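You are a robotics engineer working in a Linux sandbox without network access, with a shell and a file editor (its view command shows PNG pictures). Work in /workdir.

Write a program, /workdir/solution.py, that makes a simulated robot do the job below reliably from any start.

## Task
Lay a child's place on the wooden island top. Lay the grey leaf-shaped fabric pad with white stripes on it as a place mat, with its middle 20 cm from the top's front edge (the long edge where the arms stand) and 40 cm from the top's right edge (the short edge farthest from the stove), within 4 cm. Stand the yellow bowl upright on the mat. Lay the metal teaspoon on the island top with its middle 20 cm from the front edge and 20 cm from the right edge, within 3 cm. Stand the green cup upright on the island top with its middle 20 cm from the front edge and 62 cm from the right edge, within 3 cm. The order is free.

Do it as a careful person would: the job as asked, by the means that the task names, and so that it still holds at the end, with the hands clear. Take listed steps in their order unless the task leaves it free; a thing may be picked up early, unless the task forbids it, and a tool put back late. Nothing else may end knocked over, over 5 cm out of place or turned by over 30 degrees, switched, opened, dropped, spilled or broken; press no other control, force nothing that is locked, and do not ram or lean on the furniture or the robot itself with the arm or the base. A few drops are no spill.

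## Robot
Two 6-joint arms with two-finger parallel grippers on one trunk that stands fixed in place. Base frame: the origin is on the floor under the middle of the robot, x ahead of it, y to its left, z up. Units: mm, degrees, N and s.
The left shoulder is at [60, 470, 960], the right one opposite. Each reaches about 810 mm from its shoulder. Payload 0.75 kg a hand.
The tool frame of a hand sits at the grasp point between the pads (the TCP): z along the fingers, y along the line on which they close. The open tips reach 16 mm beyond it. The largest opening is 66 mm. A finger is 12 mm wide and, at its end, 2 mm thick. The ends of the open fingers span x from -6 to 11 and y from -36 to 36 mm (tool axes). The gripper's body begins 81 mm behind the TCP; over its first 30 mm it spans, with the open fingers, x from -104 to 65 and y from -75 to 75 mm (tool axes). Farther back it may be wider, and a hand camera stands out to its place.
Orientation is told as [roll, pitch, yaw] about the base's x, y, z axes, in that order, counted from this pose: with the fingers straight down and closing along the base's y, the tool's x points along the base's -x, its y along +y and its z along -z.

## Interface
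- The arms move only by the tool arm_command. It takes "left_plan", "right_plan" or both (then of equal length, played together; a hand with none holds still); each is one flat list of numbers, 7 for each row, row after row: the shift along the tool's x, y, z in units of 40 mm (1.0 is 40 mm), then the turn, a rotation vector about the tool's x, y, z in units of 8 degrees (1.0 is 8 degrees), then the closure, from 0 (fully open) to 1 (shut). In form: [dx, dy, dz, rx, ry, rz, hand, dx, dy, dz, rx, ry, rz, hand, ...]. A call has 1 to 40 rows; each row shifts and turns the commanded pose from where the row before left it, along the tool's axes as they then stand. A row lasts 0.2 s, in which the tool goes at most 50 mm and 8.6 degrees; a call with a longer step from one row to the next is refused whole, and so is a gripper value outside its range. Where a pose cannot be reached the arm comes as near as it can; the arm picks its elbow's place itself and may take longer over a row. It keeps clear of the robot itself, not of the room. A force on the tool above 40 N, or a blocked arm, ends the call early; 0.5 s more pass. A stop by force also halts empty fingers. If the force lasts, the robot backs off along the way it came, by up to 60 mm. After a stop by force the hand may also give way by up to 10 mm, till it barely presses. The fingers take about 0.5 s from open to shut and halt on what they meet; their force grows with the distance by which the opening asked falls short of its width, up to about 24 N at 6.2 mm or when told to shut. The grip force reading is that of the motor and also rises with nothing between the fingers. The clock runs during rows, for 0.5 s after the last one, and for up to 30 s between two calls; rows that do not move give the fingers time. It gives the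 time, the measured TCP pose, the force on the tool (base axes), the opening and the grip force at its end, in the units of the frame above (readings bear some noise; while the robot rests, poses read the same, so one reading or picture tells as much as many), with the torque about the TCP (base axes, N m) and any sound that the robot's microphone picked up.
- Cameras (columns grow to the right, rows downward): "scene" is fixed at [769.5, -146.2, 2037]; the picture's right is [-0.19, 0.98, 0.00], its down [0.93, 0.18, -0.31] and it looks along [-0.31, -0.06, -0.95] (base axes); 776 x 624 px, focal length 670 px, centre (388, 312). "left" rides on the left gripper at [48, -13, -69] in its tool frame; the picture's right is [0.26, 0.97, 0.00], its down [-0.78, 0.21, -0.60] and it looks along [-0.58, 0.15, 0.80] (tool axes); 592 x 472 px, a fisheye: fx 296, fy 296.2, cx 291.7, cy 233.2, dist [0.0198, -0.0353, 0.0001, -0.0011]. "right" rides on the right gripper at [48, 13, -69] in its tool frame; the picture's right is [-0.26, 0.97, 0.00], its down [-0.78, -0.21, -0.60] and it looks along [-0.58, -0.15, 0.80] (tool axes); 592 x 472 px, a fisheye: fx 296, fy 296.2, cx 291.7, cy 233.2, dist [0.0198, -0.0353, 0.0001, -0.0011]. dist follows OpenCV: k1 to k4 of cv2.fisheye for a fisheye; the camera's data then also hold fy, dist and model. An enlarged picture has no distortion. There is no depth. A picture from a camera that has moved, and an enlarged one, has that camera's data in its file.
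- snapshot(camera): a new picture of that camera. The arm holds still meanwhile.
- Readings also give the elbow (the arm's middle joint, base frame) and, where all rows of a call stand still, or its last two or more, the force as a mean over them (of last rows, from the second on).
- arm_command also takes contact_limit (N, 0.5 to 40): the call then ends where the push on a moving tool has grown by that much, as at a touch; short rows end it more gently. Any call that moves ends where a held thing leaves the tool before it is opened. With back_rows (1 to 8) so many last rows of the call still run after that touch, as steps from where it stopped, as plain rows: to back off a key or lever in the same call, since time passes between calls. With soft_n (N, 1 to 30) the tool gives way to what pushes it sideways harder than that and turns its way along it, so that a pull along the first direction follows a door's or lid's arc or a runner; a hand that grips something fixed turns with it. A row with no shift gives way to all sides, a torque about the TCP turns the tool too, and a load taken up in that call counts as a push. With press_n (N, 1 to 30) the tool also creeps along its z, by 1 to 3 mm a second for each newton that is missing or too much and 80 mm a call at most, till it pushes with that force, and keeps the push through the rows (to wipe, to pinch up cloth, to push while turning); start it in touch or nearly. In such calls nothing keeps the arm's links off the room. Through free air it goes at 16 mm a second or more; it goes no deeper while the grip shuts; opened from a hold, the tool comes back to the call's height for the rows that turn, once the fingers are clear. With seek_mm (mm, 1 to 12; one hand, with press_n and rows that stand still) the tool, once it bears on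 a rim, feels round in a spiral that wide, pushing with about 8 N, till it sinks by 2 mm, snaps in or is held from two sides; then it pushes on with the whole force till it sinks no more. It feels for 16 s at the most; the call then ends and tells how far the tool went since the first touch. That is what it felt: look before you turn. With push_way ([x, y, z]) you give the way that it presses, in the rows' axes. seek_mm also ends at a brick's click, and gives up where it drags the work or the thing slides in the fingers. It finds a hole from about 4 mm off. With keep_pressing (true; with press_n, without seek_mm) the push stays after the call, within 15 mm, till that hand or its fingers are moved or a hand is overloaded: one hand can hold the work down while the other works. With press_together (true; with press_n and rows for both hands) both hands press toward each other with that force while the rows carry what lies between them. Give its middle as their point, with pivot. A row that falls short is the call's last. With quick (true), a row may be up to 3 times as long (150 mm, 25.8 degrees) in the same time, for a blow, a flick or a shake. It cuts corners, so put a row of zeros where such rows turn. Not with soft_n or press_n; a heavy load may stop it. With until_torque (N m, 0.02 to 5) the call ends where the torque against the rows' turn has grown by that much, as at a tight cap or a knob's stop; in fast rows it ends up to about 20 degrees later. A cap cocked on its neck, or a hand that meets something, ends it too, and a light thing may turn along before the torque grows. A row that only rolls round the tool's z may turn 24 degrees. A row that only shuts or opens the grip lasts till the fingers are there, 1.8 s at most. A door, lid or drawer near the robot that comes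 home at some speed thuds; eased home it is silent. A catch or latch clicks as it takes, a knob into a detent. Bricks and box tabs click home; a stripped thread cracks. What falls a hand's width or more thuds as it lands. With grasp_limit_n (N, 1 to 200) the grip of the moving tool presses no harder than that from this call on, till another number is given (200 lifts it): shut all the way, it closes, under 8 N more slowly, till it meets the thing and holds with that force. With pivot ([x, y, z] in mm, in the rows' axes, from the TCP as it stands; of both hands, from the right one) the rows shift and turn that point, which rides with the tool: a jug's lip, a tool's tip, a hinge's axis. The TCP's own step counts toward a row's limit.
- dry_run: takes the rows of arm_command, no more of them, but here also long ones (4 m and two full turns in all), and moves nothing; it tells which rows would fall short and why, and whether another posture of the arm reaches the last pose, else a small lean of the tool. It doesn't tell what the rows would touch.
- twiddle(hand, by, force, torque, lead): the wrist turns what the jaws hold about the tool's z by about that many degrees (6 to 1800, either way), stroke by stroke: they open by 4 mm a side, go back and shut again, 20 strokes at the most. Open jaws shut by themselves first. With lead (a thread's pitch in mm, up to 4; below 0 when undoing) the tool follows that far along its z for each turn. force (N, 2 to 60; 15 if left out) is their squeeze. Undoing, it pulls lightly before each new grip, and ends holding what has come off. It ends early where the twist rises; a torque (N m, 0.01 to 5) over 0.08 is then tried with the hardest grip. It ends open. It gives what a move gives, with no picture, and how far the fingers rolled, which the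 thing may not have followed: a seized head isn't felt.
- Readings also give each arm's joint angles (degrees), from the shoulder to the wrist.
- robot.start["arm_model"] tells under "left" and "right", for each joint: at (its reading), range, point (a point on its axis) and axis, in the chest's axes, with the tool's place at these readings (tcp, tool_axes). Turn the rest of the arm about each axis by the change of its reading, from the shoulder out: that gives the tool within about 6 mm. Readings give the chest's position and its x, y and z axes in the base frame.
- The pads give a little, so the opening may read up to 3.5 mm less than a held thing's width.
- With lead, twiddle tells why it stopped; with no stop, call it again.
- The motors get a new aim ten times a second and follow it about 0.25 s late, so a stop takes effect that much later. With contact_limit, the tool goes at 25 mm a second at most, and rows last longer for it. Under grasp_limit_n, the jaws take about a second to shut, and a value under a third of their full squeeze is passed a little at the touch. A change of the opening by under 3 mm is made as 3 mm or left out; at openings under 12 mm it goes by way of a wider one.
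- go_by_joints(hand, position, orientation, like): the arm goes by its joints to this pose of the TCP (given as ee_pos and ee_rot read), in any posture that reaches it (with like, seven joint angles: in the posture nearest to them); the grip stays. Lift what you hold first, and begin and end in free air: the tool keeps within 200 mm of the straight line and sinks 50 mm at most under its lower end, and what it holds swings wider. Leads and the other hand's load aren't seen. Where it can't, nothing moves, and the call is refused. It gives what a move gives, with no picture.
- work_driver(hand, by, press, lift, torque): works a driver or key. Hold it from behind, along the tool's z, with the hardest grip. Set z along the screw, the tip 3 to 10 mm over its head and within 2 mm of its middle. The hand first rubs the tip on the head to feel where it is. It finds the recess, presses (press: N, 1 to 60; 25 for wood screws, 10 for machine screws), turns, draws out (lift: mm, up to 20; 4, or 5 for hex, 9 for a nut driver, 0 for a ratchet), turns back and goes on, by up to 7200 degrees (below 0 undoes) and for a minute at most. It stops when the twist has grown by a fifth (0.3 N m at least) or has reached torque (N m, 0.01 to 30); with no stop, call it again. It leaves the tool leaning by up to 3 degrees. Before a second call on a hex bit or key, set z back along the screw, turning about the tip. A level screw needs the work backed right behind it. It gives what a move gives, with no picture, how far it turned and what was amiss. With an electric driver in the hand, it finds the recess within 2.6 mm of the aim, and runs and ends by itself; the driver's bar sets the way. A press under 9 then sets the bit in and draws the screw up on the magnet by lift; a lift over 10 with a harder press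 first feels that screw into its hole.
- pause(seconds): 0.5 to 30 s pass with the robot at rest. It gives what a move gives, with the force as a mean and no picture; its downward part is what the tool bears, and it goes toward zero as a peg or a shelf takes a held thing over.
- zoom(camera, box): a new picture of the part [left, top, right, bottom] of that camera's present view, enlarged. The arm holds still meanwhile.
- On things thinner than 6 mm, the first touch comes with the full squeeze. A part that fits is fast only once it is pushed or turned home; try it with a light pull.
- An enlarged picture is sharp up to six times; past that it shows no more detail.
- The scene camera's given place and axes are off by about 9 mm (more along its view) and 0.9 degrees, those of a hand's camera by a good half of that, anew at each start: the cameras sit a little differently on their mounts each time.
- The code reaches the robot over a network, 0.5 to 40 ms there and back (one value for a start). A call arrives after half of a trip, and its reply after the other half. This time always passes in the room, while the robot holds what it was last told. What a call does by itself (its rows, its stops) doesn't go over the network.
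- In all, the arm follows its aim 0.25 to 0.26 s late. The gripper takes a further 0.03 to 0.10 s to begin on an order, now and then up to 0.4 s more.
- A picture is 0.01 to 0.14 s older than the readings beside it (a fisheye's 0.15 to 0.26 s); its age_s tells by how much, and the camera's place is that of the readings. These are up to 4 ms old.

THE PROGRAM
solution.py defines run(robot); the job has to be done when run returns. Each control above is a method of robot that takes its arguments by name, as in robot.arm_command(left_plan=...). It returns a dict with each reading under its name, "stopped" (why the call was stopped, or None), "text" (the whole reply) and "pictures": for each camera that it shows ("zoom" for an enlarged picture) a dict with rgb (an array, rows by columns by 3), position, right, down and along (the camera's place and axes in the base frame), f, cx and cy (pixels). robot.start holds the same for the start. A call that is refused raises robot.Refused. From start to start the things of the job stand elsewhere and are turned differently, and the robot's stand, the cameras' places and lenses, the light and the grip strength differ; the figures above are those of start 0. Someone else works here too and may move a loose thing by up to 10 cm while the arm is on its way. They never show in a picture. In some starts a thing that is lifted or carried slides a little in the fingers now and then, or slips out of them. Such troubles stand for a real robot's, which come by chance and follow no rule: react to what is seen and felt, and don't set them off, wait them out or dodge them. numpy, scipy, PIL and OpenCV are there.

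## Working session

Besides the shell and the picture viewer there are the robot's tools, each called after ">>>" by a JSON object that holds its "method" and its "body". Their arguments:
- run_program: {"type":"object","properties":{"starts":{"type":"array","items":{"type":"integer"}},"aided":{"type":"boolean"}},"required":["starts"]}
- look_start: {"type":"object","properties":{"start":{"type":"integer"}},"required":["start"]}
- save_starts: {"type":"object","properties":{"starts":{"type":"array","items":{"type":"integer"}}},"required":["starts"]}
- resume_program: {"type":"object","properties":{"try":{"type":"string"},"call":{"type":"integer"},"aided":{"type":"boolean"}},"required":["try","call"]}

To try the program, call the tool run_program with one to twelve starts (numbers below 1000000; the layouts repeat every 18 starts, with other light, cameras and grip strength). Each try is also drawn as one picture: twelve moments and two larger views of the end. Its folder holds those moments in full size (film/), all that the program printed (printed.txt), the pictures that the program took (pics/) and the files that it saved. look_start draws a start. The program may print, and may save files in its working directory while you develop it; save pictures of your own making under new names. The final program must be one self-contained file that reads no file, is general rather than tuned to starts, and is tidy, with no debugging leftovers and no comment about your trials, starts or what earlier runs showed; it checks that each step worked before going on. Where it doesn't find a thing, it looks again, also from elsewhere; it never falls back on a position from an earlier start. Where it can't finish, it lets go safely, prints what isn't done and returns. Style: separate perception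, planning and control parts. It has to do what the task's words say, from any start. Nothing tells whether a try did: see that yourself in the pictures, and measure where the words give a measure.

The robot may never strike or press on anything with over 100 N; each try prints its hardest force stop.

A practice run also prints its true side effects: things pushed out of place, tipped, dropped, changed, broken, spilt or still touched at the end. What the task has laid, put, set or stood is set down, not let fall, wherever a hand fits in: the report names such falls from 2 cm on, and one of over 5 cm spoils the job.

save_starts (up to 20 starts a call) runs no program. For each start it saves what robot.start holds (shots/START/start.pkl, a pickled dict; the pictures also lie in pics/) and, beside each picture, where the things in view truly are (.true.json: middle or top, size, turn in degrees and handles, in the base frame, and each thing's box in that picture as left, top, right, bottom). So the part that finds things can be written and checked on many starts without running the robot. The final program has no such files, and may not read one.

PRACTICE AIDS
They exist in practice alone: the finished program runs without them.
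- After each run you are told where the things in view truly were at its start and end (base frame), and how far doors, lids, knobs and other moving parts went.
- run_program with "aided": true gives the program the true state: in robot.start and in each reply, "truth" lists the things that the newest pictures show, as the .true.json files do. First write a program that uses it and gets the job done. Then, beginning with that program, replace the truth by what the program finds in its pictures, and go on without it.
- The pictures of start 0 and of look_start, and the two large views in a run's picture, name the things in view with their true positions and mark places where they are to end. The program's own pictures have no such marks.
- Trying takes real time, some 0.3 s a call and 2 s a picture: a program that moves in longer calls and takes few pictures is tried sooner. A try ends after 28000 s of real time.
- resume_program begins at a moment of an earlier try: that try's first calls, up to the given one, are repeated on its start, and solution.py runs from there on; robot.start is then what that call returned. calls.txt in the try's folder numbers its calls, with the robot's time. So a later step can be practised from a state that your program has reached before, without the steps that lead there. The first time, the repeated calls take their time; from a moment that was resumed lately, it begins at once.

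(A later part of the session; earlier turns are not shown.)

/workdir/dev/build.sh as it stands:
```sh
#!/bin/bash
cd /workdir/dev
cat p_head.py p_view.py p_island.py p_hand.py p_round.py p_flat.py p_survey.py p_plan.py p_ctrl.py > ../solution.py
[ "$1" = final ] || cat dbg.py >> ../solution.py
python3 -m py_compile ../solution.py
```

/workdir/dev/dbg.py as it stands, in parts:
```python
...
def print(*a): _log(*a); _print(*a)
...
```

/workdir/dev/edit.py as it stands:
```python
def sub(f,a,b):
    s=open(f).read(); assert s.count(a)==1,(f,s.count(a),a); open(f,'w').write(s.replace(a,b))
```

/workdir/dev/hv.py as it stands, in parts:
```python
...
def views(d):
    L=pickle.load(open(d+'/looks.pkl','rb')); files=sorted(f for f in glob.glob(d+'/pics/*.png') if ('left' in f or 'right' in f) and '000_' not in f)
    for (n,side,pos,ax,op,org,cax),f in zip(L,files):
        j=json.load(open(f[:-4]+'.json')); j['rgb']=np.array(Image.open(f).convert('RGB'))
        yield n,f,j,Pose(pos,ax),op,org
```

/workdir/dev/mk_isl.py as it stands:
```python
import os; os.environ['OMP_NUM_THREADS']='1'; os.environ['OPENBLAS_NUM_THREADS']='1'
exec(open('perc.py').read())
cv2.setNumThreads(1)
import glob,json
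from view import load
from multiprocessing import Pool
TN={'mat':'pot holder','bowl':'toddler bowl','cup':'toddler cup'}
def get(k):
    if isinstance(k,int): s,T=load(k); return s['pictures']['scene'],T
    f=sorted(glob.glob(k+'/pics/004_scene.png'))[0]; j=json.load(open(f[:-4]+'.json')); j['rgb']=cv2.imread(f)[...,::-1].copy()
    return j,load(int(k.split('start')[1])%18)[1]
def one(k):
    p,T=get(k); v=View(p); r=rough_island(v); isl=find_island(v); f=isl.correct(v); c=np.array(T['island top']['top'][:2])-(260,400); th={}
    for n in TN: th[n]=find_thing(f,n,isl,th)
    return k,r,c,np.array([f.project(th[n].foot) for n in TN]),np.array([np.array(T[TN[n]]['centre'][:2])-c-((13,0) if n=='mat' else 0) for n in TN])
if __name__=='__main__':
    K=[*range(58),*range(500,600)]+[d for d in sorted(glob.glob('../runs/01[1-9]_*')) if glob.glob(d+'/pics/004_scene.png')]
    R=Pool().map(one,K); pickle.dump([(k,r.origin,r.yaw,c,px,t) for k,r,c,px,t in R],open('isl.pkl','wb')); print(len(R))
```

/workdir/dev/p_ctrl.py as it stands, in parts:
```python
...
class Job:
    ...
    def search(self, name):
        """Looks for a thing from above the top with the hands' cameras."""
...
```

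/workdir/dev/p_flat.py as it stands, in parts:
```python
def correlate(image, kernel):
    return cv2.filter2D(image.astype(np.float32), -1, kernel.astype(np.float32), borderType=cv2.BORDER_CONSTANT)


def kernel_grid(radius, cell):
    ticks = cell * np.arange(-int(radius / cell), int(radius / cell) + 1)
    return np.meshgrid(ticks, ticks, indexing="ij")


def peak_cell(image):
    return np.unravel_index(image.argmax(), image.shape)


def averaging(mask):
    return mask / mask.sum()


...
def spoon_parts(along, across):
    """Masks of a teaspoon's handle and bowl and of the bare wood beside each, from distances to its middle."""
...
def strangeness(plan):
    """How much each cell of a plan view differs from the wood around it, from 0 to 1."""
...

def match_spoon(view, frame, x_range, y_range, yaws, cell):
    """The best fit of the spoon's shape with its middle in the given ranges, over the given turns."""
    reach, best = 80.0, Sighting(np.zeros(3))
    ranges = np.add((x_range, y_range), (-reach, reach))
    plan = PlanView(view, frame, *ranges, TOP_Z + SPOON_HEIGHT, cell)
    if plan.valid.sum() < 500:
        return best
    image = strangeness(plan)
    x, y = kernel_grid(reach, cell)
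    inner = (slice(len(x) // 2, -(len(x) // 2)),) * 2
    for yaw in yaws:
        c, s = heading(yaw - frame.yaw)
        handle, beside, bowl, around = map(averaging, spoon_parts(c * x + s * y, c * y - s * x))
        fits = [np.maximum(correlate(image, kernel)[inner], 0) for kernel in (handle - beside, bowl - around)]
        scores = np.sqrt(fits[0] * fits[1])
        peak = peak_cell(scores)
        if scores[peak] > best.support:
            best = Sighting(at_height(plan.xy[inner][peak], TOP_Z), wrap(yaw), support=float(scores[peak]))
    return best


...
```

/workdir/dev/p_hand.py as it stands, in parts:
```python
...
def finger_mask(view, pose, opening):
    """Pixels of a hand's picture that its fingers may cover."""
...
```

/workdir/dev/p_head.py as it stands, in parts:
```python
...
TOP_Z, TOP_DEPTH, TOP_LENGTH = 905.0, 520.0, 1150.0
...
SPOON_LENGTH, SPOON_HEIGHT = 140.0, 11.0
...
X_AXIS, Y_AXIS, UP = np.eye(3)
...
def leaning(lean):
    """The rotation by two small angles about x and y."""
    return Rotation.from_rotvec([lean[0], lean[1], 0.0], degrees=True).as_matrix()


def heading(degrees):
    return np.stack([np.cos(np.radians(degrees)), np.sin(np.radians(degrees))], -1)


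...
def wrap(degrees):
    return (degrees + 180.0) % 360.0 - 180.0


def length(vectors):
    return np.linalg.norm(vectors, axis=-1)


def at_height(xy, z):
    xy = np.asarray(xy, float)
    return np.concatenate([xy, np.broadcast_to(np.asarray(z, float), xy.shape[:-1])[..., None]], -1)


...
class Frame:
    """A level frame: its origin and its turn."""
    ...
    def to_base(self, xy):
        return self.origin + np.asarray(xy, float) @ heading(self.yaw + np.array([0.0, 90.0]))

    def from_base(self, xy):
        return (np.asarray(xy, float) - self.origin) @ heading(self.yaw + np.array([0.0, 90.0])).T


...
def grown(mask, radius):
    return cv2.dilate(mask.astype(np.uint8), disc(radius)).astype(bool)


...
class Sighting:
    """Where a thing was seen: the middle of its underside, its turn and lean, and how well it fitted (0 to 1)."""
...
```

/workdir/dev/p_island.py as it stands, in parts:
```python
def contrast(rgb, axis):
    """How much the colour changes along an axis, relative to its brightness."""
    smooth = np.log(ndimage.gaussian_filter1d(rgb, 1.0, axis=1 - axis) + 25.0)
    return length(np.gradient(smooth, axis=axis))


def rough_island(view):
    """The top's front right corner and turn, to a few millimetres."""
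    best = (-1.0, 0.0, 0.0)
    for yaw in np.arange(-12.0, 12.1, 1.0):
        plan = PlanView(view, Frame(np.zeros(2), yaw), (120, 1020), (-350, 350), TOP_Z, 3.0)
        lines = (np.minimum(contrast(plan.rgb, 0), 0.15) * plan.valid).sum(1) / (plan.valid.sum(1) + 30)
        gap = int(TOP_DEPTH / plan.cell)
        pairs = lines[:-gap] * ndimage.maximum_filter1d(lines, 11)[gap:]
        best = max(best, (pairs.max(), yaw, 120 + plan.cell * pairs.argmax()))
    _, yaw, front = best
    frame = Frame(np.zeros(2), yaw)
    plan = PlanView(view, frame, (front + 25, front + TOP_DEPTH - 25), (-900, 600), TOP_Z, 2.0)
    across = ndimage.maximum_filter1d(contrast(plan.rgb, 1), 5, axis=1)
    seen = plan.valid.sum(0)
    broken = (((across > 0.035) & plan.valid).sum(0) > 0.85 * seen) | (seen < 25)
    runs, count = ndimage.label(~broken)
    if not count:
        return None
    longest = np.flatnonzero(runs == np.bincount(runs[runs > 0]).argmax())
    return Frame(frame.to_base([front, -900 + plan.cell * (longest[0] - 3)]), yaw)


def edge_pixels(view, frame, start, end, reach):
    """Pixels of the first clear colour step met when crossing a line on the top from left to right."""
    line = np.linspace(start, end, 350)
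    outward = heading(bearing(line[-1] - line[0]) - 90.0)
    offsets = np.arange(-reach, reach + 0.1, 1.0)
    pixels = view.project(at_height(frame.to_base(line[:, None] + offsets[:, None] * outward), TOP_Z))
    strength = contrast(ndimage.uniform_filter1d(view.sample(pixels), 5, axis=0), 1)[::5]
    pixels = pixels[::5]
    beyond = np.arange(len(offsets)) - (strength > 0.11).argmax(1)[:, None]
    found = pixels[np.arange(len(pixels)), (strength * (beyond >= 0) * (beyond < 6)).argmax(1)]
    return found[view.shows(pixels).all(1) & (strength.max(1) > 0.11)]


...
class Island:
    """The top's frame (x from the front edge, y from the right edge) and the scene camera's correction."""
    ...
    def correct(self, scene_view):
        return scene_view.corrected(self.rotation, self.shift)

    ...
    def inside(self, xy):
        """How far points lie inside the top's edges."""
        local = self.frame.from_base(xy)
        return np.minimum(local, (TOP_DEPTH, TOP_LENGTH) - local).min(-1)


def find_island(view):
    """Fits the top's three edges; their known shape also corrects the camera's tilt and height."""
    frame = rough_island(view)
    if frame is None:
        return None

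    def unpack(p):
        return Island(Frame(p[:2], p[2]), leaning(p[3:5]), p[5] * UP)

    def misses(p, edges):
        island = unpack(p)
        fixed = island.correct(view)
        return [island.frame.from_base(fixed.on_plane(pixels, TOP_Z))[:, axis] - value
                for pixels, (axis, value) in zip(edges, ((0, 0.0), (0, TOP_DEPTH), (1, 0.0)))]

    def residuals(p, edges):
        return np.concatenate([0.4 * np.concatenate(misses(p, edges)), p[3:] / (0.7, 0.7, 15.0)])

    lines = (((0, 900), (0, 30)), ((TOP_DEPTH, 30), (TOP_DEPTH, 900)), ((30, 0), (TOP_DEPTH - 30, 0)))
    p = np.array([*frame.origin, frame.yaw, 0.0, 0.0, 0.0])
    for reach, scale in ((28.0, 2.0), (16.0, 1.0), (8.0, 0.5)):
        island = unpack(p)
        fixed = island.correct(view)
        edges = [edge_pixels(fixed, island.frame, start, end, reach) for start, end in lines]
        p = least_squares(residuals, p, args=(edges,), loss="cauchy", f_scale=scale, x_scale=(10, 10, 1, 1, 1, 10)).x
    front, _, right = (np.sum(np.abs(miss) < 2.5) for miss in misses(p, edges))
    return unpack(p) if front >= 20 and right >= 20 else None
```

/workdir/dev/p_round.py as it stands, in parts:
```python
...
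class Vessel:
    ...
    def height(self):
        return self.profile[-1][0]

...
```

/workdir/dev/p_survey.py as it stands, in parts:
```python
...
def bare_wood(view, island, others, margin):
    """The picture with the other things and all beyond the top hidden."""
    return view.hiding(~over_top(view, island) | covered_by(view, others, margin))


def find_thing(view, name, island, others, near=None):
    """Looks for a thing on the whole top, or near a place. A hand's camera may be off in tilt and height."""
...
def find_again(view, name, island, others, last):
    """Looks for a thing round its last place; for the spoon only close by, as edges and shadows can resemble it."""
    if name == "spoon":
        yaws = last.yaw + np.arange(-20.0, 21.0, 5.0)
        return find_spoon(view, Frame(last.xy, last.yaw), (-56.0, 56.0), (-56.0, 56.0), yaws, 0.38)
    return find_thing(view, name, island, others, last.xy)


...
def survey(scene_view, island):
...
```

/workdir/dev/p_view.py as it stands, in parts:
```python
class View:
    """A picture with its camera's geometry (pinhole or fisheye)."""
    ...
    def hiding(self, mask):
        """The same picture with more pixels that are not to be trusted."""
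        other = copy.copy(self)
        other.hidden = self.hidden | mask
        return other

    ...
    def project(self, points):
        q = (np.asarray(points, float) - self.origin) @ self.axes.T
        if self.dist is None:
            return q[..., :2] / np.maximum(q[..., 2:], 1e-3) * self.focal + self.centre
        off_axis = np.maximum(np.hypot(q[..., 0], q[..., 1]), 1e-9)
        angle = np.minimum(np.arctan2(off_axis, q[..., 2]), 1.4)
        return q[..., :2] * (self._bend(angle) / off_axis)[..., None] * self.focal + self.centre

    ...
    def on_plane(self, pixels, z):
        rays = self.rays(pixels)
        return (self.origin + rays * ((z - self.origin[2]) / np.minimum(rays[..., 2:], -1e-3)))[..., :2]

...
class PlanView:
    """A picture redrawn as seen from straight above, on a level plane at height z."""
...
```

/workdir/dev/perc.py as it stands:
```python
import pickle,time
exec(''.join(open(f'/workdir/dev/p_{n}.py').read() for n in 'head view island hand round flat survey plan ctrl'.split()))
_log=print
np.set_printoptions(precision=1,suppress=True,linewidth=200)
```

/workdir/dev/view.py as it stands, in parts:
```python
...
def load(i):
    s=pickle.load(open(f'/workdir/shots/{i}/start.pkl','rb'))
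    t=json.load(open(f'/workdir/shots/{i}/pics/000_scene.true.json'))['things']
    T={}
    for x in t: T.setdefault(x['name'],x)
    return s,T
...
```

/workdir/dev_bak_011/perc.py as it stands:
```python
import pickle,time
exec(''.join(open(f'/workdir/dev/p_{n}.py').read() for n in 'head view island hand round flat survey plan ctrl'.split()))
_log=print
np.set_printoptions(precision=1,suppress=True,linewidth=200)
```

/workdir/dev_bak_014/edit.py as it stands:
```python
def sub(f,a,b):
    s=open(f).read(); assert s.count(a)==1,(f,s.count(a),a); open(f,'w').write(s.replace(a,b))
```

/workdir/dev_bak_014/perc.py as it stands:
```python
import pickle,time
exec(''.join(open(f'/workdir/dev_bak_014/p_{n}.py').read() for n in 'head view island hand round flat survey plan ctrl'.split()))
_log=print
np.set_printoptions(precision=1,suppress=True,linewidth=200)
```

View /workdir/tmp/s.png

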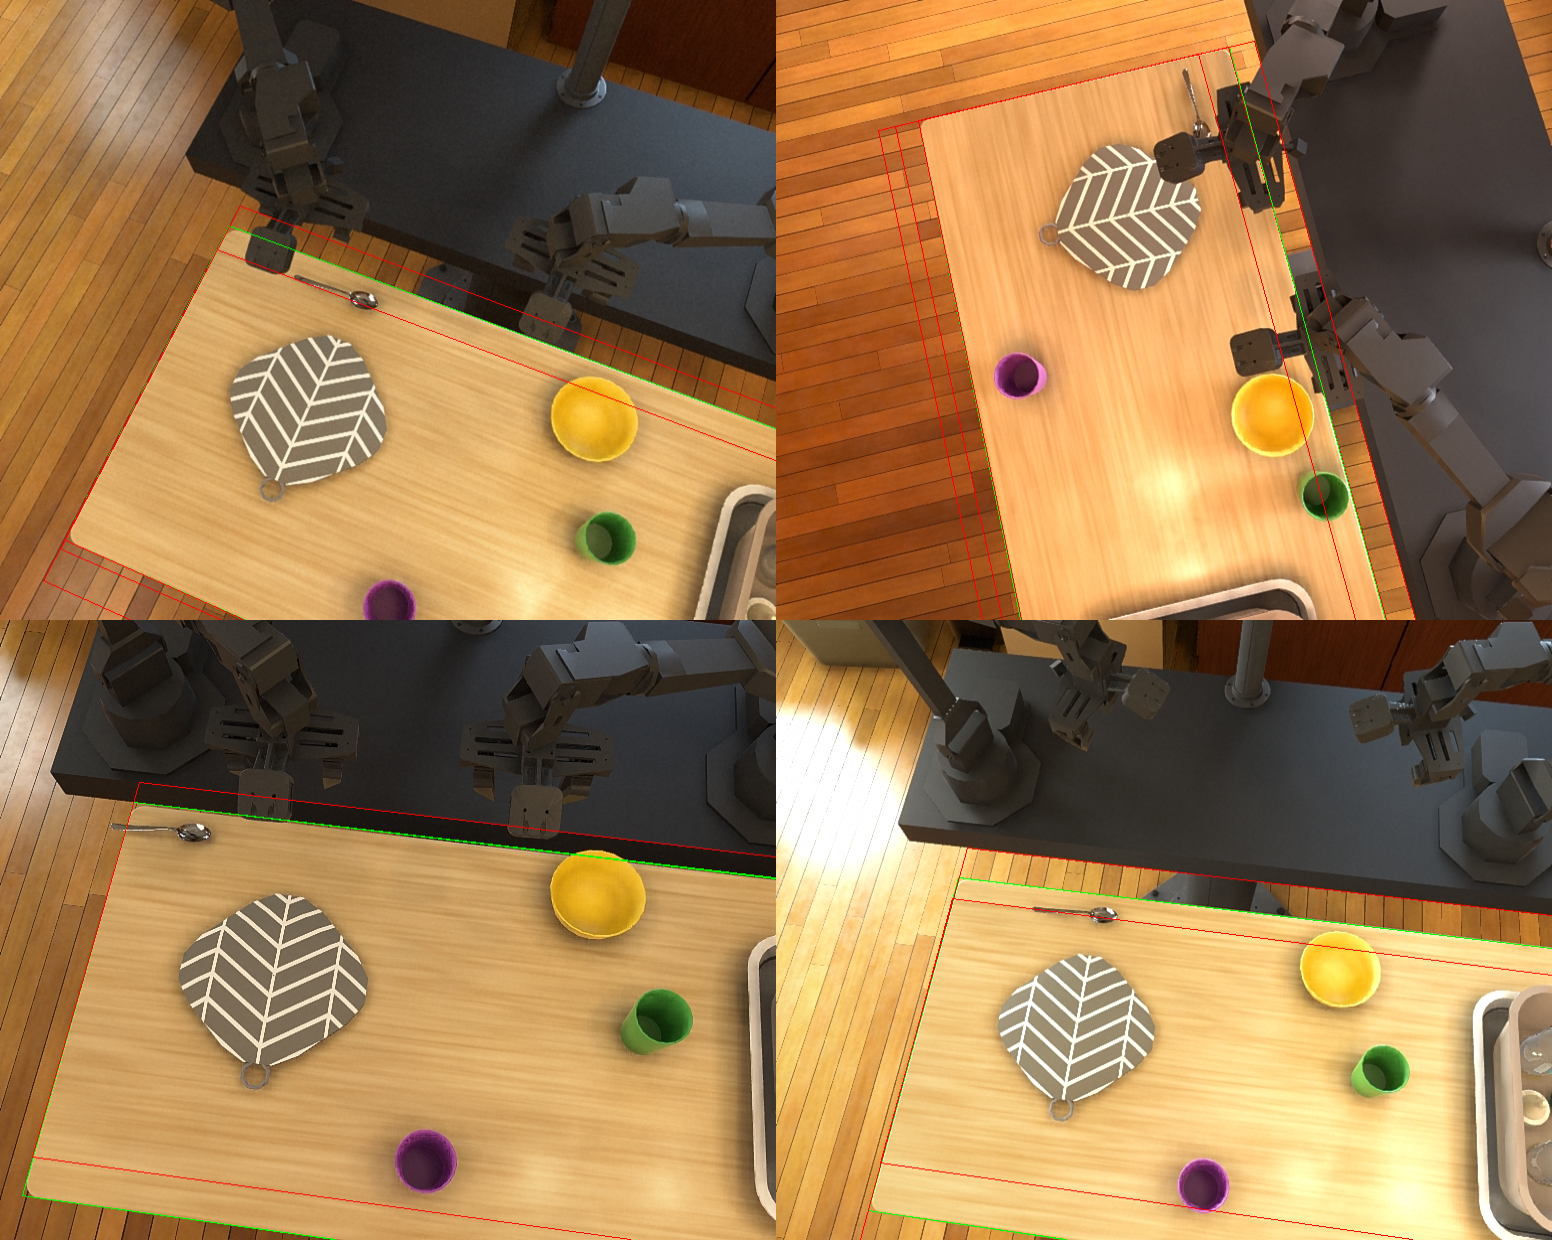

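```bash
cd /workdir/dev; cat > e17.py <<'EOF'
from edit import sub
s=open('p_island.py').read()
s=s.replace('''    """The top's front right corner and turn, to a few millimetres."""
''','''    """The top's front right corner and turn, roughly: the edge of the robot's stand may be taken for the front edge."""
''').replace('''        lines = (np.minimum(contrast(plan.rgb, 0), 0.15) * plan.valid).sum(1) / (plan.valid.sum(1) + 30)
''','''        lines = ((np.minimum(contrast(plan.rgb, 0), 0.15) * plan.valid).sum(1) + 0.9) / (plan.valid.sum(1) + 30)
''').replace('''def edge_pixels(view, frame, start, end, reach):
    """Pixels of the first clear colour step met when crossing a line on the top from left to right."""
''','''def edge_pixels(view, frame, start, end, inside, outside):
    """Pixels of the first clear colour step met when crossing a line on the top from inside (its left) to outside."""
''').replace('np.arange(-reach, reach + 0.1, 1.0)','np.arange(-inside, outside + 0.1, 1.0)')
i=s.index('def find_island')
s=s[:i].replace('''        return np.minimum(local, (TOP_DEPTH, TOP_LENGTH) - local).min(-1)
''','''        return np.minimum(local, (TOP_DEPTH, TOP_LENGTH) - local).min(-1)

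    def edges(self, scene_view, inside, outside):
        """Pixels found near the front, back and right edges."""
        lines = (((0, 900), (0, 30)), ((TOP_DEPTH, 30), (TOP_DEPTH, 900)), ((30, 0), (TOP_DEPTH - 30, 0)))
        return [edge_pixels(self.correct(scene_view), self.frame, *line, inside, outside) for line in lines]

    def misses(self, scene_view, edges):
        """How far such pixels lie from those three edges."""
        front, back, right = (self.frame.from_base(self.correct(scene_view).on_plane(pixels, TOP_Z)) for pixels in edges)
        return front[:, 0], back[:, 0] - TOP_DEPTH, right[:, 1]
''')+'''def fit_island(view, frame):
    """Fits the top's edges; their known shape also corrects the camera's tilt and height. Gives a score as well."""
    def unpack(p):
        return Island(Frame(p[:2], p[2]), leaning(p[3:5]), p[5] * UP)

    def oddness(p):
        return p[3:] / (0.7, 0.7, 15.0)

    def residuals(p, edges, soft):
        misses = np.concatenate(unpack(p).misses(view, edges)) / soft
        return np.concatenate([0.4 * soft * np.sign(misses) * np.sqrt(np.log1p(misses ** 2)), oddness(p)])

    p = np.array([*frame.origin, frame.yaw, 0.0, 0.0, 0.0])
    for reach, soft in ((28.0, 5.0), (16.0, 2.5), (8.0, 1.25)):
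        edges = unpack(p).edges(view, reach, reach)
        p = least_squares(residuals, p, args=(edges, soft), x_scale=(10, 10, 1, 1, 1, 10)).x
    island = unpack(p)
    near, far = ([np.sum(np.abs(miss) < 2.5) for miss in island.misses(view, island.edges(view, inside, 8.0))]
                 for inside in (8.0, 90.0))
    return island, (min(near[0], near[2]) >= 20) * (sum(far) - np.sum(oddness(p) ** 2))


def find_island(view):
    """The best of the fits that begin at the rough place and farther in, or None."""
    rough = rough_island(view)
    if rough is None:
        return None
    fits = [fit_island(view, Frame(rough.to_base((inward, 0.0)), rough.yaw)) for inward in np.arange(0.0, 100.0, 12.0)]
    island, score = max(fits, key=lambda fit: fit[1])
    return island if score > 0.0 else None
'''
open('p_island.py','w').write(s)
EOF
PYTHONPATH=. python3 e17.py; cat > t_isl6.py <<'EOF'
exec(open('mk_isl.py').read().split('def one')[0])
import sys
def one(a):
    k,o,yaw,c,px,t=a; v=View(get(k)[0]); out=[]
    if CROP:
        base=View(get(k)[0]); 
        class V2(View):
            def shows(self,pixels): return View.shows(self,pixels)&(base.on_plane(pixels,TOP_Z)[...,0]<c[0]+470)
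        v=V2(get(k)[0])
    t0=time.process_time(); r=rough_island(v); row=[]
    for dx in (*np.arange(0.,100.,12.),-18,-36,-54):
        isl,sc=fit_island(v,Frame(r.to_base((dx,0)),r.yaw)); e=length(isl.frame.from_base(isl.correct(v).on_plane(px,TOP_Z))-t).max()
        row.append([e,length(isl.frame.to_base(t)-t-c).max(),sc,*(r.origin-c),time.process_time()-t0])
    return row
if __name__=='__main__':
    D=pickle.load(open('isl.pkl','rb'))
    for CROP in (0,1):
        A=np.array(Pool().map(one,D)); pickle.dump(A,open(f'isl_r{CROP}.pkl','wb'))
        B=A[np.arange(len(A)),A[:,:9,2].argmax(1)]; margin=(A[:,:9,2]*(A[:,:9,0]<15)).max(1)-(A[...,2]*(A[...,0]>=15)).max(1)
        print(CROP,'best',np.percentile(B[:,0],[50,90,98,100]),'abs',np.percentile(B[:,1],[50,90,98,100]),'score',B[:,2].min(),'rough',np.percentile(B[:,3:5],[0,5,95,100],axis=0).T,'t',A[:,8,5].max())
        print('   worst',[(str(D[j][0])[-12:],round(B[j,0])) for j in np.argsort(-B[:,0])[:8]],'margin',[(str(D[j][0])[-12:],round(margin[j])) for j in np.argsort(margin)[:8]])
EOF
time python3 t_isl6.py
```

```text
0 best [3.3 5.5 7.2 9.8] abs [11.7 21.3 30.8 32.6] score 111.11871672235083 rough [[-42.3 -28.   23.   35.8]
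 [-39.4 -20.   25.6  34. ]] t 1.1679971890000047
   worst [('531', 10), ('505', 8), ('513', 8), ('26', 7), ('514', 7), ('577', 7), ('/013_start26', 7), ('537', 7)] margin [('50', 15), ('555', 23), ('593', 36), ('524', 36), ('598', 38), ('570', 39), ('33', 41), ('586', 44)]
1 best [    6.9    17.2   217.2 10828.9] abs [   15.1    30.9   241.1 10812.1] score 0.0 rough [[-129.  -102.    72.5  214.6]
 [-375.2  -58.9   22.1  234. ]] t 1.375464059
   worst [('39', 10829), ('580', 6339), ('519', 380), ('551', 322), ('589', 258), ('3', 151), ('40', 134), ('537', 110)] margin [('/015_start24', -120), ('/014_start24', -120), ('583', -120), ('577', -120), ('24', -119), ('508', -118), ('_start987654', -118), ('505', -114)]
real	4m29.686s
user	8m36.837s
sys	0m5.409s
```

```bash
cd /workdir/dev; cat > t_isl7.py <<'EOF'
exec(open('mk_isl.py').read().split('def one')[0])
D=pickle.load(open('isl.pkl','rb')); A=pickle.load(open('isl_r1.pkl','rb')); B=A[np.arange(len(A)),A[:,:9,2].argmax(1)]
for d,b,a in zip(D,B,A):
    if b[0]>22: print(str(d[0])[-14:],b[:5],np.round(a[:9,0]),np.round(a[:9,2]))
vis=[]
for d in D:
    v=View(get(d[0])[0]); c=d[3]; far=max(x for x in np.arange(300,900,5.) if v.shows(v.project(at_height(c+np.stack([np.full(90,x),np.linspace(0,900,90)],-1),TOP_Z))).sum()>=5)
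    vis.append((far,10*int(v.shows(v.project(at_height(c+np.stack([np.full(90,520),np.linspace(0,900,90)],-1),TOP_Z))).sum()),str(d[0])[-12:]))
print(sorted(vis)[:14])
EOF
python3 t_isl7.py
```

```text
3 [ 150.8  185.1    0.    72.2 -213.6] [151. 149. 151. 140. 139. 150. 156. 186. 188.] [0. 0. 0. 0. 0. 0. 0. 0. 0.]
17 [ 35.7  43.7   0.   92.1 -66.3] [ 36.  38.  39.  40.  40.  54. 121. 142. 166.] [0. 0. 0. 0. 0. 0. 0. 0. 0.]
39 [10828.9 10812.1    -0.     76.9  -127.9] [10829. 10232. 10076. 10301. 15911. 26724.  9402.  4772.  7734.] [-0. -0. -0. -0. -0. -0. -0. -0. -0.]
40 [ 134.5  124.1    0.   111.5 -148.9] [134. 133. 135. 134. 100. 164. 167. 167. 168.] [0. 0. 0. 0. 0. 0. 0. 0. 0.]
42 [ 28.6  26.4  39.9 -63.6 -16.4] [29. 29. 29. 40. 39. 39. 82. 82. 82.] [40. 40. 40.  0.  0.  0.  0.  0.  0.]
519 [ 380.   375.2    0.   214.6 -375.2] [380. 351. 370. 365. 364. 379. 378. 389. 393.] [ 0.  0.  0. -0. -0.  0.  0. -0. -0.]
531 [ 50.7  59.2   0.  -53.  -18.6] [51. 51. 28.  7.  7.  7.  7. 38. 38.] [0. 0. 0. 0. 0. 0. 0. 0. 0.]
537 [ 110.1  124.4    0.   167.3 -137.9] [110. 100. 107. 147. 144. 156. 147. 196. 221.] [0. 0. 0. 0. 0. 0. 0. 0. 0.]
551 [ 322.   323.6    0.   111.6 -335.6] [  322.   323.   322.   324. 23285. 12855.  5284.  7236.  5768.] [ 0.  0.  0.  0. -0. -0. -0. -0. -0.]
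552 [ 33.2  20.4  45.  -19.3 -64.6] [67. 51. 59. 33. 33. 61. 62. 75. 76.] [ 0.  0.  0. 45. 45.  0.  0.  0.  0.]
567 [ 28.   45.2   0.   87.  -57.4] [ 28.  28.  28.  28.  28.  33. 122. 152. 162.] [0. 0. 0. 0. 0. 0. 0. 0. 0.]
573 [ 56.3  40.    0.   27.2 -44.6] [56. 50. 52. 46. 33. 29. 60. 60. 64.] [0. 0. 0. 0. 0. 0. 0. 0. 0.]
580 [6339.1 6364.3   -0.   107.9 -115. ] [ 6339.  8802.  3924.  6666.  2259.  9838.  6412.  5023. 20605.] [-0. -0. -0. -0. -0. -0. -0. -0. -0.]
589 [ 257.8  275.4   37.  -120.   234. ] [258. 258. 258. 243. 237. 237. 236. 237. 237.] [35. 36. 37.  0.  0.  0. 35. 35. 35.]
ns/012_start17 [ 37.1  45.9   0.   92.5 -68.3] [ 37.  37.  38.  38.  39.  38. 120. 145. 167.] [0. 0. 0. 0. 0. 0. 0. 0. 0.]
[(np.float64(545.0), 420, '_start250001'), (np.float64(555.0), 310, '017_start122'), (np.float64(560.0), 370, '507'), (np.float64(560.0), 450, '500'), (np.float64(560.0), 900, '595'), (np.float64(575.0), 860, '44'), (np.float64(595.0), 880, '53'), (np.float64(600.0), 240, '50'), (np.float64(600.0), 510, '/013_start18'), (np.float64(600.0), 510, '18'), (np.float64(605.0), 250, '521'), (np.float64(605.0), 480, '590'), (np.float64(610.0), 460, '533'), (np.float64(610.0), 860, '/012_start16')]
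```

```bash
cd /workdir/dev; cat > t_ring.py <<'EOF'
exec(open('mk_isl.py').read().split('def one')[0])
def maps(view,frame,xr,yr,yaws):
    plan=PlanView(view,frame,*np.add((xr,yr),(-80,80)),TOP_Z+SPOON_HEIGHT,2.); image=strangeness(plan); x,y=kernel_grid(80.,2.)
    d=np.log((plan.rgb+15)/(np.median(plan.rgb[plan.valid],0)+15)); G=np.minimum(np.hypot(d.mean(-1),2*(d[...,2]-d[...,0]))/0.6,1)*plan.valid
    B=0; disc_l=correlate(image,averaging(np.hypot(x,y)<80))
    for yaw in yaws:
        c,s=heading(yaw-frame.yaw); al,ac=c*x+s*y,c*y-s*x
        h,b,w,a=spoon_parts(al,ac); ring=grown(h|w,13)&~grown(h|w,4)
        h,b,w,a,ring=map(averaging,(h,b,w,a,ring))
        sc=np.sqrt(np.maximum(correlate(image,h-b),0)*np.maximum(correlate(image,w-a),0)); r=correlate(image,ring); g=correlate(G,ring)
        B=np.maximum(B,np.array([sc,sc-r,sc-.4*g,sc-.5*r-.3*g,sc-disc_l,sc-2*disc_l]))
    return plan.xy[40:-40,40:-40],B[:,40:-40,40:-40]
def one(k):
    p,T=get(k); v=View(p); isl=find_island(v); v=isl.correct(v); c=np.array(T['island top']['top'][:2])-(260,400)
    things={}
    for n in('mat','bowl','cup'): things[n]=find_thing(v,n,isl,things)
    xy,B=maps(bare_wood(v,isl,things,4.),isl.frame,(0,520),(0,1150),range(0,360,10))
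    loc=isl.frame.from_base(xy); t=np.array(T['teaspoon']['centre'][:2])-c
    D=length(loc-t); far=(loc[...,1]>760)|(loc[...,0]>330) if isinstance(k,int) else D>90
    return k,(B*(D<15)).max((1,2)),(B*far).max((1,2))
if __name__=='__main__':
    R=Pool().map(one,[d[0] for d in pickle.load(open('isl.pkl','rb'))]); pickle.dump(R,open('ring.pkl','wb'))
    hidden={16,20,51,501,502,506,516,524,542,543,552,558,568,578,589,596}; np.set_printoptions(precision=2)
    for RR in ([r for r in R if isinstance(r[0],int) and r[0] not in hidden],[r for r in R if not isinstance(r[0],int)]):
      t=np.array([r[1] for r in RR]); f=np.array([r[2] for r in RR])
      for k in range(6):
        o=np.argsort(t[:,k]-f[:,k])[:6]; print(k,'true',np.percentile(t[:,k],[0,3,10,50]),'false',np.percentile(f[:,k],[50,90,97,100]),'gap',(t-f)[o,k],[str(RR[j][0])[-6:] for j in o])
EOF
time python3 t_ring.py
```

```text
0 true [0.46 0.51 0.57 0.68] false [0.39 0.46 0.48 0.51] gap [-0.    0.02  0.05  0.06  0.08  0.09] ['561', '507', '53', '579', '41', '39']
1 true [0.25 0.36 0.43 0.58] false [0.19 0.29 0.33 0.37] gap [0.07 0.07 0.11 0.11 0.12 0.12] ['41', '53', '503', '13', '569', '579']
2 true [0.3  0.37 0.47 0.59] false [0.24 0.33 0.38 0.42] gap [0.05 0.06 0.06 0.07 0.07 0.08] ['561', '503', '13', '45', '53', '579']
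3 true [0.25 0.35 0.42 0.57] false [0.19 0.29 0.33 0.38] gap [0.06 0.07 0.08 0.1  0.1  0.1 ] ['503', '13', '53', '579', '45', '41']
4 true [0.27 0.35 0.4  0.51] false [0.15 0.26 0.28 0.31] gap [0.09 0.11 0.12 0.12 0.14 0.14] ['53', '6', '41', '13', '21', '579']
5 true [0.06 0.13 0.2  0.33] false [0.04 0.1  0.15 0.18] gap [0.03 0.04 0.06 0.06 0.07 0.09] ['555', '6', '41', '53', '15', '45']
0 true [0.49 0.56 0.58 0.7 ] false [0.4  0.44 0.47 0.49] gap [0.05 0.13 0.13 0.13 0.16 0.18] ['art111', 'tart21', 'tart21', 'tart21', 'tart39', 'start4']
1 true [0.4  0.46 0.49 0.59] false [0.19 0.28 0.33 0.33] gap [0.19 0.23 0.23 0.24 0.26 0.26] ['art111', 'start4', 'start4', 'tart39', 'tart15', 'tart15']
2 true [0.35 0.45 0.49 0.62] false [0.24 0.33 0.39 0.41] gap [0.08 0.15 0.19 0.19 0.2  0.2 ] ['tart28', 'art111', 'tart24', 'tart24', 'tart39', 'tart45']
3 true [0.36 0.42 0.47 0.59] false [0.19 0.28 0.34 0.36] gap [0.15 0.19 0.23 0.23 0.23 0.25] ['tart28', 'art111', 'tart39', 'start4', 'start4', 'tart15']
4 true [0.35 0.4  0.43 0.52] false [0.16 0.24 0.28 0.3 ] gap [0.15 0.2  0.2  0.21 0.22 0.22] ['art111', 'tart15', 'tart15', 'tart39', 'start4', 'start4']
5 true [0.2  0.22 0.24 0.36] false [0.05 0.1  0.12 0.13] gap [0.09 0.14 0.14 0.15 0.17 0.17] ['art111', 'start4', 'start4', 'tart39', 'tart28', 'art123']
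real	4m38.434s
user	8m54.479s
sys	0m6.258s
```

```bash
cd /workdir/dev; cat hv.py; cat > t_spoon2.py <<'EOF'
import os; os.environ['OMP_NUM_THREADS']='1'; os.environ['OPENBLAS_NUM_THREADS']='1'
import sys,re; sys.path.insert(0,'/workdir/dev')
from hv import *
cv2.setNumThreads(1)
from multiprocessing import Pool
def scores(plan,yaws):
    image=strangeness(plan); x,y=kernel_grid(80.,plan.cell); best=0
    for yaw in yaws:
        c,s=heading(yaw-plan.frame.yaw); al,ac=c*x+s*y,c*y-s*x
        h,b,w,a=spoon_parts(al,ac); ring=grown(h|w,13)&~grown(h|w,4)
        def con(inn,out): return np.maximum(correlate(image,averaging(inn)-averaging(out)),0)
        sc=np.sqrt(con(h,b)*con(w,a)); r=correlate(image,averaging(ring))
        best=np.maximum(best,np.array([sc,sc-r,sc-0.5*r]))
    return best
def one(d):
    L=open(d+'/log.txt').read(); out=[]
    S={}
    for m in re.finditer(r'\.(\d+) (?:left|right) (.*)\n(?:  wide.*\n)?  see spoon hand',L):
        q=re.search(r'teaspoon\[([^\]]*)\]t\S+?y(\S+)',m[2])
        if q: S[int(m[1])]=(np.array([float(x) for x in q[1].split(',')]),float(q[2]))
    for n,f,j,pose,op,org in views(d):
        if n in S:
            t,yaw=S[n]; v=View(j); v.origin=org; v=v.hiding(finger_mask(v,pose,op)); r=[]
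            plan=PlanView(v,Frame(t[:2],yaw),(-190,190),(-190,190),TOP_Z+SPOON_HEIGHT,2.)
            for sc in scores(plan,yaw+np.arange(-20,21,5)):
                D=length(plan.xy-t[:2])
                c=peak_cell(sc*(D<32)); loc=plan.frame.from_base(plan.xy)-plan.frame.from_base(plan.xy[c])
                off=(np.abs(loc[...,1])>12)|(np.abs(loc[...,0])>35)
                r+=[sc[c],(sc*off*(D<80)).max(),(sc*off*(D<110)).max()]
            out.append((d[-11:],n,r))
    return out
R=sum(Pool().map(one,sorted(glob.glob('/workdir/runs/01[12345]_*'))),[])
A=np.array([r[2] for r in R]); np.set_printoptions(precision=2); print(len(A))
for k,nm in enumerate(('plain','ring','half ring')):
    print(nm,'true',np.percentile(A[:,3*k],[0,2,10,50]),'false',np.percentile(A[:,3*k+1],[50,90,98,100]),np.percentile(A[:,3*k+2],[50,90,98,100]),'gap',np.sort(A[:,3*k]-A[:,3*k+2])[:6])
EOF
python3 t_spoon2.py
```

```text
"""hand views of a run, with the program's camera correction"""
import pickle,json,glob,numpy as np,sys
from PIL import Image
exec(open('/workdir/dev/perc.py').read())
def views(d):
    L=pickle.load(open(d+'/looks.pkl','rb')); files=sorted(f for f in glob.glob(d+'/pics/*.png') if ('left' in f or 'right' in f) and '000_' not in f)
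    for (n,side,pos,ax,op,org,cax),f in zip(L,files):
        j=json.load(open(f[:-4]+'.json')); j['rgb']=np.array(Image.open(f).convert('RGB'))
        yield n,f,j,Pose(pos,ax),op,org
211
plain true [0.33 0.44 0.59 0.69] false [0.32 0.43 0.5  0.54] [0.34 0.48 0.52 0.58] gap [0.02 0.04 0.06 0.09 0.1  0.1 ]
ring true [0.13 0.17 0.29 0.54] false [0.14 0.19 0.29 0.4 ] [0.16 0.27 0.36 0.43] gap [-0.02 -0.   -0.    0.01  0.01  0.02]
half ring true [0.27 0.35 0.44 0.61] false [0.2  0.31 0.39 0.47] [0.22 0.35 0.44 0.5 ] gap [0.01 0.01 0.05 0.06 0.08 0.08]
```

```bash
cd /workdir/dev; cat > e18.py <<'EOF'
from edit import sub
s=open('p_flat.py').read()
i=s.index('def match_spoon')
s=s[:i]+'''def match_spoon(view, frame, x_range, y_range, yaws, cell, alone=False):
    """The best fit of the spoon's shape with its middle in the ranges; if alone, with plain wood wide around it."""
    reach, best = 80.0, Sighting(np.zeros(3))
    ranges = np.add((x_range, y_range), (-reach, reach))
    plan = PlanView(view, frame, *ranges, TOP_Z + SPOON_HEIGHT, cell)
    if plan.valid.sum() < 500:
        return best
    image = strangeness(plan)
    x, y = kernel_grid(reach, cell)
    inner = (slice(len(x) // 2, -(len(x) // 2)),) * 2

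    def mean_in(mask):
        return correlate(image, averaging(mask))[inner]

    for yaw in yaws:
        c, s = heading(yaw - frame.yaw)
        handle, beside, bowl, around = spoon_parts(c * x + s * y, c * y - s * x)
        scores = np.sqrt((mean_in(handle) - mean_in(beside)).clip(0.0) * (mean_in(bowl) - mean_in(around)).clip(0.0))
        if alone:
            scores -= mean_in(grown(handle | bowl, int(26.0 / cell)) & ~grown(handle | bowl, int(8.0 / cell)))
        peak = peak_cell(scores)
        if scores[peak] > best.support:
            best = Sighting(at_height(plan.xy[inner][peak], TOP_Z), wrap(yaw), support=float(scores[peak]))
    return best


def refine_spoon(view, rough):
    yaws = rough.yaw + np.arange(-4.0, 4.1, 1.0)
    found = match_spoon(view, Frame(rough.xy, rough.yaw), (-10.0, 10.0), (-6.0, 6.0), yaws, 0.8)
    return found if found.support > 0.3 else None


def find_spoon(view, frame, x_range, y_range):
    """The teaspoon on bare wood, or None; its yaw points from its handle to its bowl."""
    rough = match_spoon(view, frame, x_range, y_range, range(0, 360, 5), 2.0, alone=True)
    return refine_spoon(view, rough) if rough.support > 0.28 else None


def find_spoon_near(view, last):
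    """The teaspoon close to its last place and turn, or None; farther off, edges and shadows could pass for it."""
    yaws = last.yaw + np.arange(-20.0, 21.0, 5.0)
    rough = match_spoon(view, Frame(last.xy, last.yaw), (-56.0, 56.0), (-56.0, 56.0), yaws, 2.0)
    return refine_spoon(view, rough) if rough.support > 0.38 else None

'''
open('p_flat.py','w').write(s)
sub('p_survey.py','''    """Looks for a thing round its last place; for the spoon only close by, as edges and shadows can resemble it."""
    if name == "spoon":
        yaws = last.yaw + np.arange(-20.0, 21.0, 5.0)
        return find_spoon(view, Frame(last.xy, last.yaw), (-56.0, 56.0), (-56.0, 56.0), yaws, 0.38)
    return find_thing(view, name, island, others, last.xy)
''','''    """Looks for a thing round its last place."""
    return find_spoon_near(view, last) if name == "spoon" else find_thing(view, name, island, others, last.xy)
''')
EOF
PYTHONPATH=. python3 e18.py; ./build.sh; cat > t_all.py <<'EOF'
exec(open('mk_isl.py').read().split('def one')[0])
TN['spoon']='teaspoon'
def one(k):
    p,T=get(k); v=View(p); t0=time.process_time(); isl=find_island(v); c=np.array(T['island top']['top'][:2])-(260,400); L=survey(v,isl); E={}
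    for n in TN:
        f=L.things.get(n); E[n]=f and np.array([*(isl.frame.from_base(f.xy)-(np.array(T[TN[n]]['centre'][:2])-c)+((13,0) if n=='mat' else 0)),f.support*100])
    return k,E,time.process_time()-t0
if __name__=='__main__':
    R=Pool().map(one,[d[0] for d in pickle.load(open('isl.pkl','rb'))])
    hidden={16,20,51,501,502,506,516,524,542,543,552,558,568,578,589,596}
    for k,E,t in R:
        odd={n:e for n,e in E.items() if e is None or np.abs(e[:2]).max()>7}
        if odd: print(k,'(arm over spoon)' if k in hidden else '',odd)
    print(max(r[2] for r in R))
EOF
time python3 t_all.py
```

```text
Still running in the background as job /tmp/bash_jobs.1000/d3c41fc43e35 (pid 8334).
```

```bash
cat /tmp/bash_jobs.1000/d3c41fc43e35/stdout /tmp/bash_jobs.1000/d3c41fc43e35/stderr
```

```text
16 (arm over spoon) {'spoon': array([-4.5, 22.2, 60.2])}
20 (arm over spoon) {'spoon': None}
41  {'spoon': None}
45  {'spoon': array([-20.8, 314.4,  52.8])}
51 (arm over spoon) {'spoon': None}
53  {'spoon': array([-20.5, 336.2,  44.3])}
501 (arm over spoon) {'spoon': array([-63.7, 430.8,  47.4])}
502 (arm over spoon) {'spoon': array([-3.6, 15.1, 61. ])}
505  {'cup': array([ 0.1,  8.3, 95.8])}
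506 (arm over spoon) {'spoon': array([-70.3, 333. ,  51.8])}
513  {'cup': array([ -1.4,  -7.7, 100. ])}
514  {'mat': array([-1.7,  7.1, 83.3])}
516 (arm over spoon) {'spoon': array([108.5, 596.2,  37.2])}
524 (arm over spoon) {'spoon': None}
531  {'cup': array([ 0.9,  9.8, 83.3])}
542 (arm over spoon) {'spoon': array([-67.9,  14.2,  45.5])}
543 (arm over spoon) {'spoon': array([-25.7, 143.4,  59.1])}
552 (arm over spoon) {'spoon': array([-34.4, 408.4,  42.1])}
558 (arm over spoon) {'spoon': array([-54.3, 413.2,  42.9])}
568 (arm over spoon) {'spoon': array([-40.2, 484.2,  45.1])}
577  {'cup': array([-0.5,  7. , 91. ])}
578 (arm over spoon) {'spoon': array([190. , 689.2,  44.9])}
589 (arm over spoon) {'spoon': array([120.4, 651.6,  41. ])}
596 (arm over spoon) {'spoon': array([-67.8, 535.8,  40.9])}
6.06815401800003

real	10m17.308s
user	19m44.415s
sys	0m7.724s
```

```bash
cd /workdir/dev; cat > e19.py <<'EOF'
from edit import sub
sub('p_flat.py','''    inner = (slice(len(x) // 2, -(len(x) // 2)),) * 2

    def mean_in(mask):
        return correlate(image, averaging(mask))[inner]

    for yaw in yaws:
        c, s = heading(yaw - frame.yaw)
        handle, beside, bowl, around = spoon_parts(c * x + s * y, c * y - s * x)
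        scores = np.sqrt((mean_in(handle) - mean_in(beside)).clip(0.0) * (mean_in(bowl) - mean_in(around)).clip(0.0))
        if alone:
            scores -= mean_in(grown(handle | bowl, int(26.0 / cell)) & ~grown(handle | bowl, int(8.0 / cell)))
''','''    inner = (slice(len(x) // 2, -(len(x) // 2)),) * 2

    def standing_out(part, surroundings):
        return np.maximum(correlate(image, averaging(part) - averaging(surroundings))[inner], 0.0)

    for yaw in yaws:
        c, s = heading(yaw - frame.yaw)
        handle, beside, bowl, around = spoon_parts(c * x + s * y, c * y - s * x)
        scores = np.sqrt(standing_out(handle, beside) * standing_out(bowl, around))
        if alone:
            ring = grown(handle | bowl, int(26.0 / cell)) & ~grown(handle | bowl, int(8.0 / cell))
            scores -= correlate(image, averaging(ring))[inner]
''')
sub('p_island.py','''        front, back, right = (self.frame.from_base(self.correct(scene_view).on_plane(pixels, TOP_Z)) for pixels in edges)
''','''        view = self.correct(scene_view)
        front, back, right = (self.frame.from_base(view.on_plane(pixels, TOP_Z)) for pixels in edges)
''')
sub('p_island.py','''roughly: the edge of the robot's stand may be taken for the front edge.''','''roughly: the robot's stand may be taken for the front edge.''')
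EOF
PYTHONPATH=. python3 e19.py; ./build.sh final; awk 'length>120{print FILENAME": "FNR": "length}' ../solution.py; cat p_island.py | sed -n 8,125p; cp ../solution.py final_v2.py; python3 - <<'EOF'
exec(open('/workdir/dev/mk_isl.py').read().split('def one')[0])
for k in (555,561,507,'../runs/016_start111'):
    p,T=get(k); v=View(p); t0=time.process_time(); isl=find_island(v); c=np.array(T['island top']['top'][:2])-(260,400); L=survey(v,isl)
    print(k,{n:isl.frame.from_base(f.xy)-(np.array(T[{**TN,'spoon':'teaspoon'}[n]]['centre'][:2])-c) for n,f in L.things.items()},time.process_time()-t0)
EOF
```

```text
def rough_island(view):
    """The top's front right corner and turn, roughly: the robot's stand may be taken for the front edge."""
    best = (-1.0, 0.0, 0.0)
    for yaw in np.arange(-12.0, 12.1, 1.0):
        plan = PlanView(view, Frame(np.zeros(2), yaw), (120, 1020), (-350, 350), TOP_Z, 3.0)
        lines = ((np.minimum(contrast(plan.rgb, 0), 0.15) * plan.valid).sum(1) + 0.9) / (plan.valid.sum(1) + 30)
        gap = int(TOP_DEPTH / plan.cell)
        pairs = lines[:-gap] * ndimage.maximum_filter1d(lines, 11)[gap:]
        best = max(best, (pairs.max(), yaw, 120 + plan.cell * pairs.argmax()))
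    _, yaw, front = best
    frame = Frame(np.zeros(2), yaw)
    plan = PlanView(view, frame, (front + 25, front + TOP_DEPTH - 25), (-900, 600), TOP_Z, 2.0)
    across = ndimage.maximum_filter1d(contrast(plan.rgb, 1), 5, axis=1)
    seen = plan.valid.sum(0)
    broken = (((across > 0.035) & plan.valid).sum(0) > 0.85 * seen) | (seen < 25)
    runs, count = ndimage.label(~broken)
    if not count:
        return None
    longest = np.flatnonzero(runs == np.bincount(runs[runs > 0]).argmax())
    return Frame(frame.to_base([front, -900 + plan.cell * (longest[0] - 3)]), yaw)


def edge_pixels(view, frame, start, end, inside, outside):
    """Pixels of the first clear colour step met when crossing a line on the top from inside (its left) to outside."""
    line = np.linspace(start, end, 350)
    outward = heading(bearing(line[-1] - line[0]) - 90.0)
    offsets = np.arange(-inside, outside + 0.1, 1.0)
    pixels = view.project(at_height(frame.to_base(line[:, None] + offsets[:, None] * outward), TOP_Z))
    strength = contrast(ndimage.uniform_filter1d(view.sample(pixels), 5, axis=0), 1)[::5]
    pixels = pixels[::5]
    beyond = np.arange(len(offsets)) - (strength > 0.11).argmax(1)[:, None]
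    found = pixels[np.arange(len(pixels)), (strength * (beyond >= 0) * (beyond < 6)).argmax(1)]
    return found[view.shows(pixels).all(1) & (strength.max(1) > 0.11)]


@dataclass(frozen=True)
class Island:
    """The top's frame (x from the front edge, y from the right edge) and the scene camera's correction."""
    frame: Frame
    rotation: np.ndarray
    shift: np.ndarray

    def correct(self, scene_view):
        return scene_view.corrected(self.rotation, self.shift)

    def nudged(self, xy):
        """The island and the scene camera moved together, to agree with what a hand has seen."""
        return Island(Frame(self.frame.origin + xy, self.frame.yaw), self.rotation, self.shift + at_height(xy, 0.0))

    def inside(self, xy):
        """How far points lie inside the top's edges."""
        local = self.frame.from_base(xy)
        return np.minimum(local, (TOP_DEPTH, TOP_LENGTH) - local).min(-1)

    def edges(self, scene_view, inside, outside):
        """Pixels found near the front, back and right edges."""
        lines = (((0, 900), (0, 30)), ((TOP_DEPTH, 30), (TOP_DEPTH, 900)), ((30, 0), (TOP_DEPTH - 30, 0)))
        return [edge_pixels(self.correct(scene_view), self.frame, *line, inside, outside) for line in lines]

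    def misses(self, scene_view, edges):
        """How far such pixels lie from those three edges."""
        view = self.correct(scene_view)
        front, back, right = (self.frame.from_base(view.on_plane(pixels, TOP_Z)) for pixels in edges)
        return front[:, 0], back[:, 0] - TOP_DEPTH, right[:, 1]


def fit_island(view, frame):
    """Fits the top's edges; their known shape also corrects the camera's tilt and height. Gives a score as well."""
    def unpack(p):
        return Island(Frame(p[:2], p[2]), leaning(p[3:5]), p[5] * UP)

    def oddness(p):
        return p[3:] / (0.7, 0.7, 15.0)

    def residuals(p, edges, soft):
        misses = np.concatenate(unpack(p).misses(view, edges)) / soft
        return np.concatenate([0.4 * soft * np.sign(misses) * np.sqrt(np.log1p(misses ** 2)), oddness(p)])

    p = np.array([*frame.origin, frame.yaw, 0.0, 0.0, 0.0])
    for reach, soft in ((28.0, 5.0), (16.0, 2.5), (8.0, 1.25)):
        edges = unpack(p).edges(view, reach, reach)
        p = least_squares(residuals, p, args=(edges, soft), x_scale=(10, 10, 1, 1, 1, 10)).x
    island = unpack(p)
    near, far = ([np.sum(np.abs(miss) < 2.5) for miss in island.misses(view, island.edges(view, inside, 8.0))]
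                 for inside in (8.0, 90.0))
    return island, (min(near[0], near[2]) >= 20) * (sum(far) - np.sum(oddness(p) ** 2))


def find_island(view):
    """The best of the fits that begin at the rough place and farther in, or None."""
    rough = rough_island(view)
    if rough is None:
        return None
    fits = [fit_island(view, Frame(rough.to_base((inward, 0.0)), rough.yaw)) for inward in np.arange(0.0, 100.0, 12.0)]
    island, score = max(fits, key=lambda fit: fit[1])
    return island if score > 0.0 else None
555 {'mat': array([-13.3,   1. ]), 'bowl': array([-0.4,  0.1]), 'cup': array([-2.5,  0.5]), 'spoon': array([-0.6,  1.2])} 4.080338396
561 {'mat': array([-10.7,  -1. ]), 'bowl': array([-0.1, -0.2]), 'cup': array([-1.2,  0.7]), 'spoon': array([-0.2,  5.4])} 3.536589319999999
507 {'mat': array([-10.5,  -1.3]), 'bowl': array([-0.6, -3. ]), 'cup': array([-2.2, -2.1]), 'spoon': array([2.6, 4.6])} 3.8397841459999995
../runs/016_start111 {'mat': array([-10.7,   2.1]), 'bowl': array([0.2, 0.1]), 'cup': array([-2.9,  1.5]), 'spoon': array([-0.2,  3.4])} 3.567919151
```

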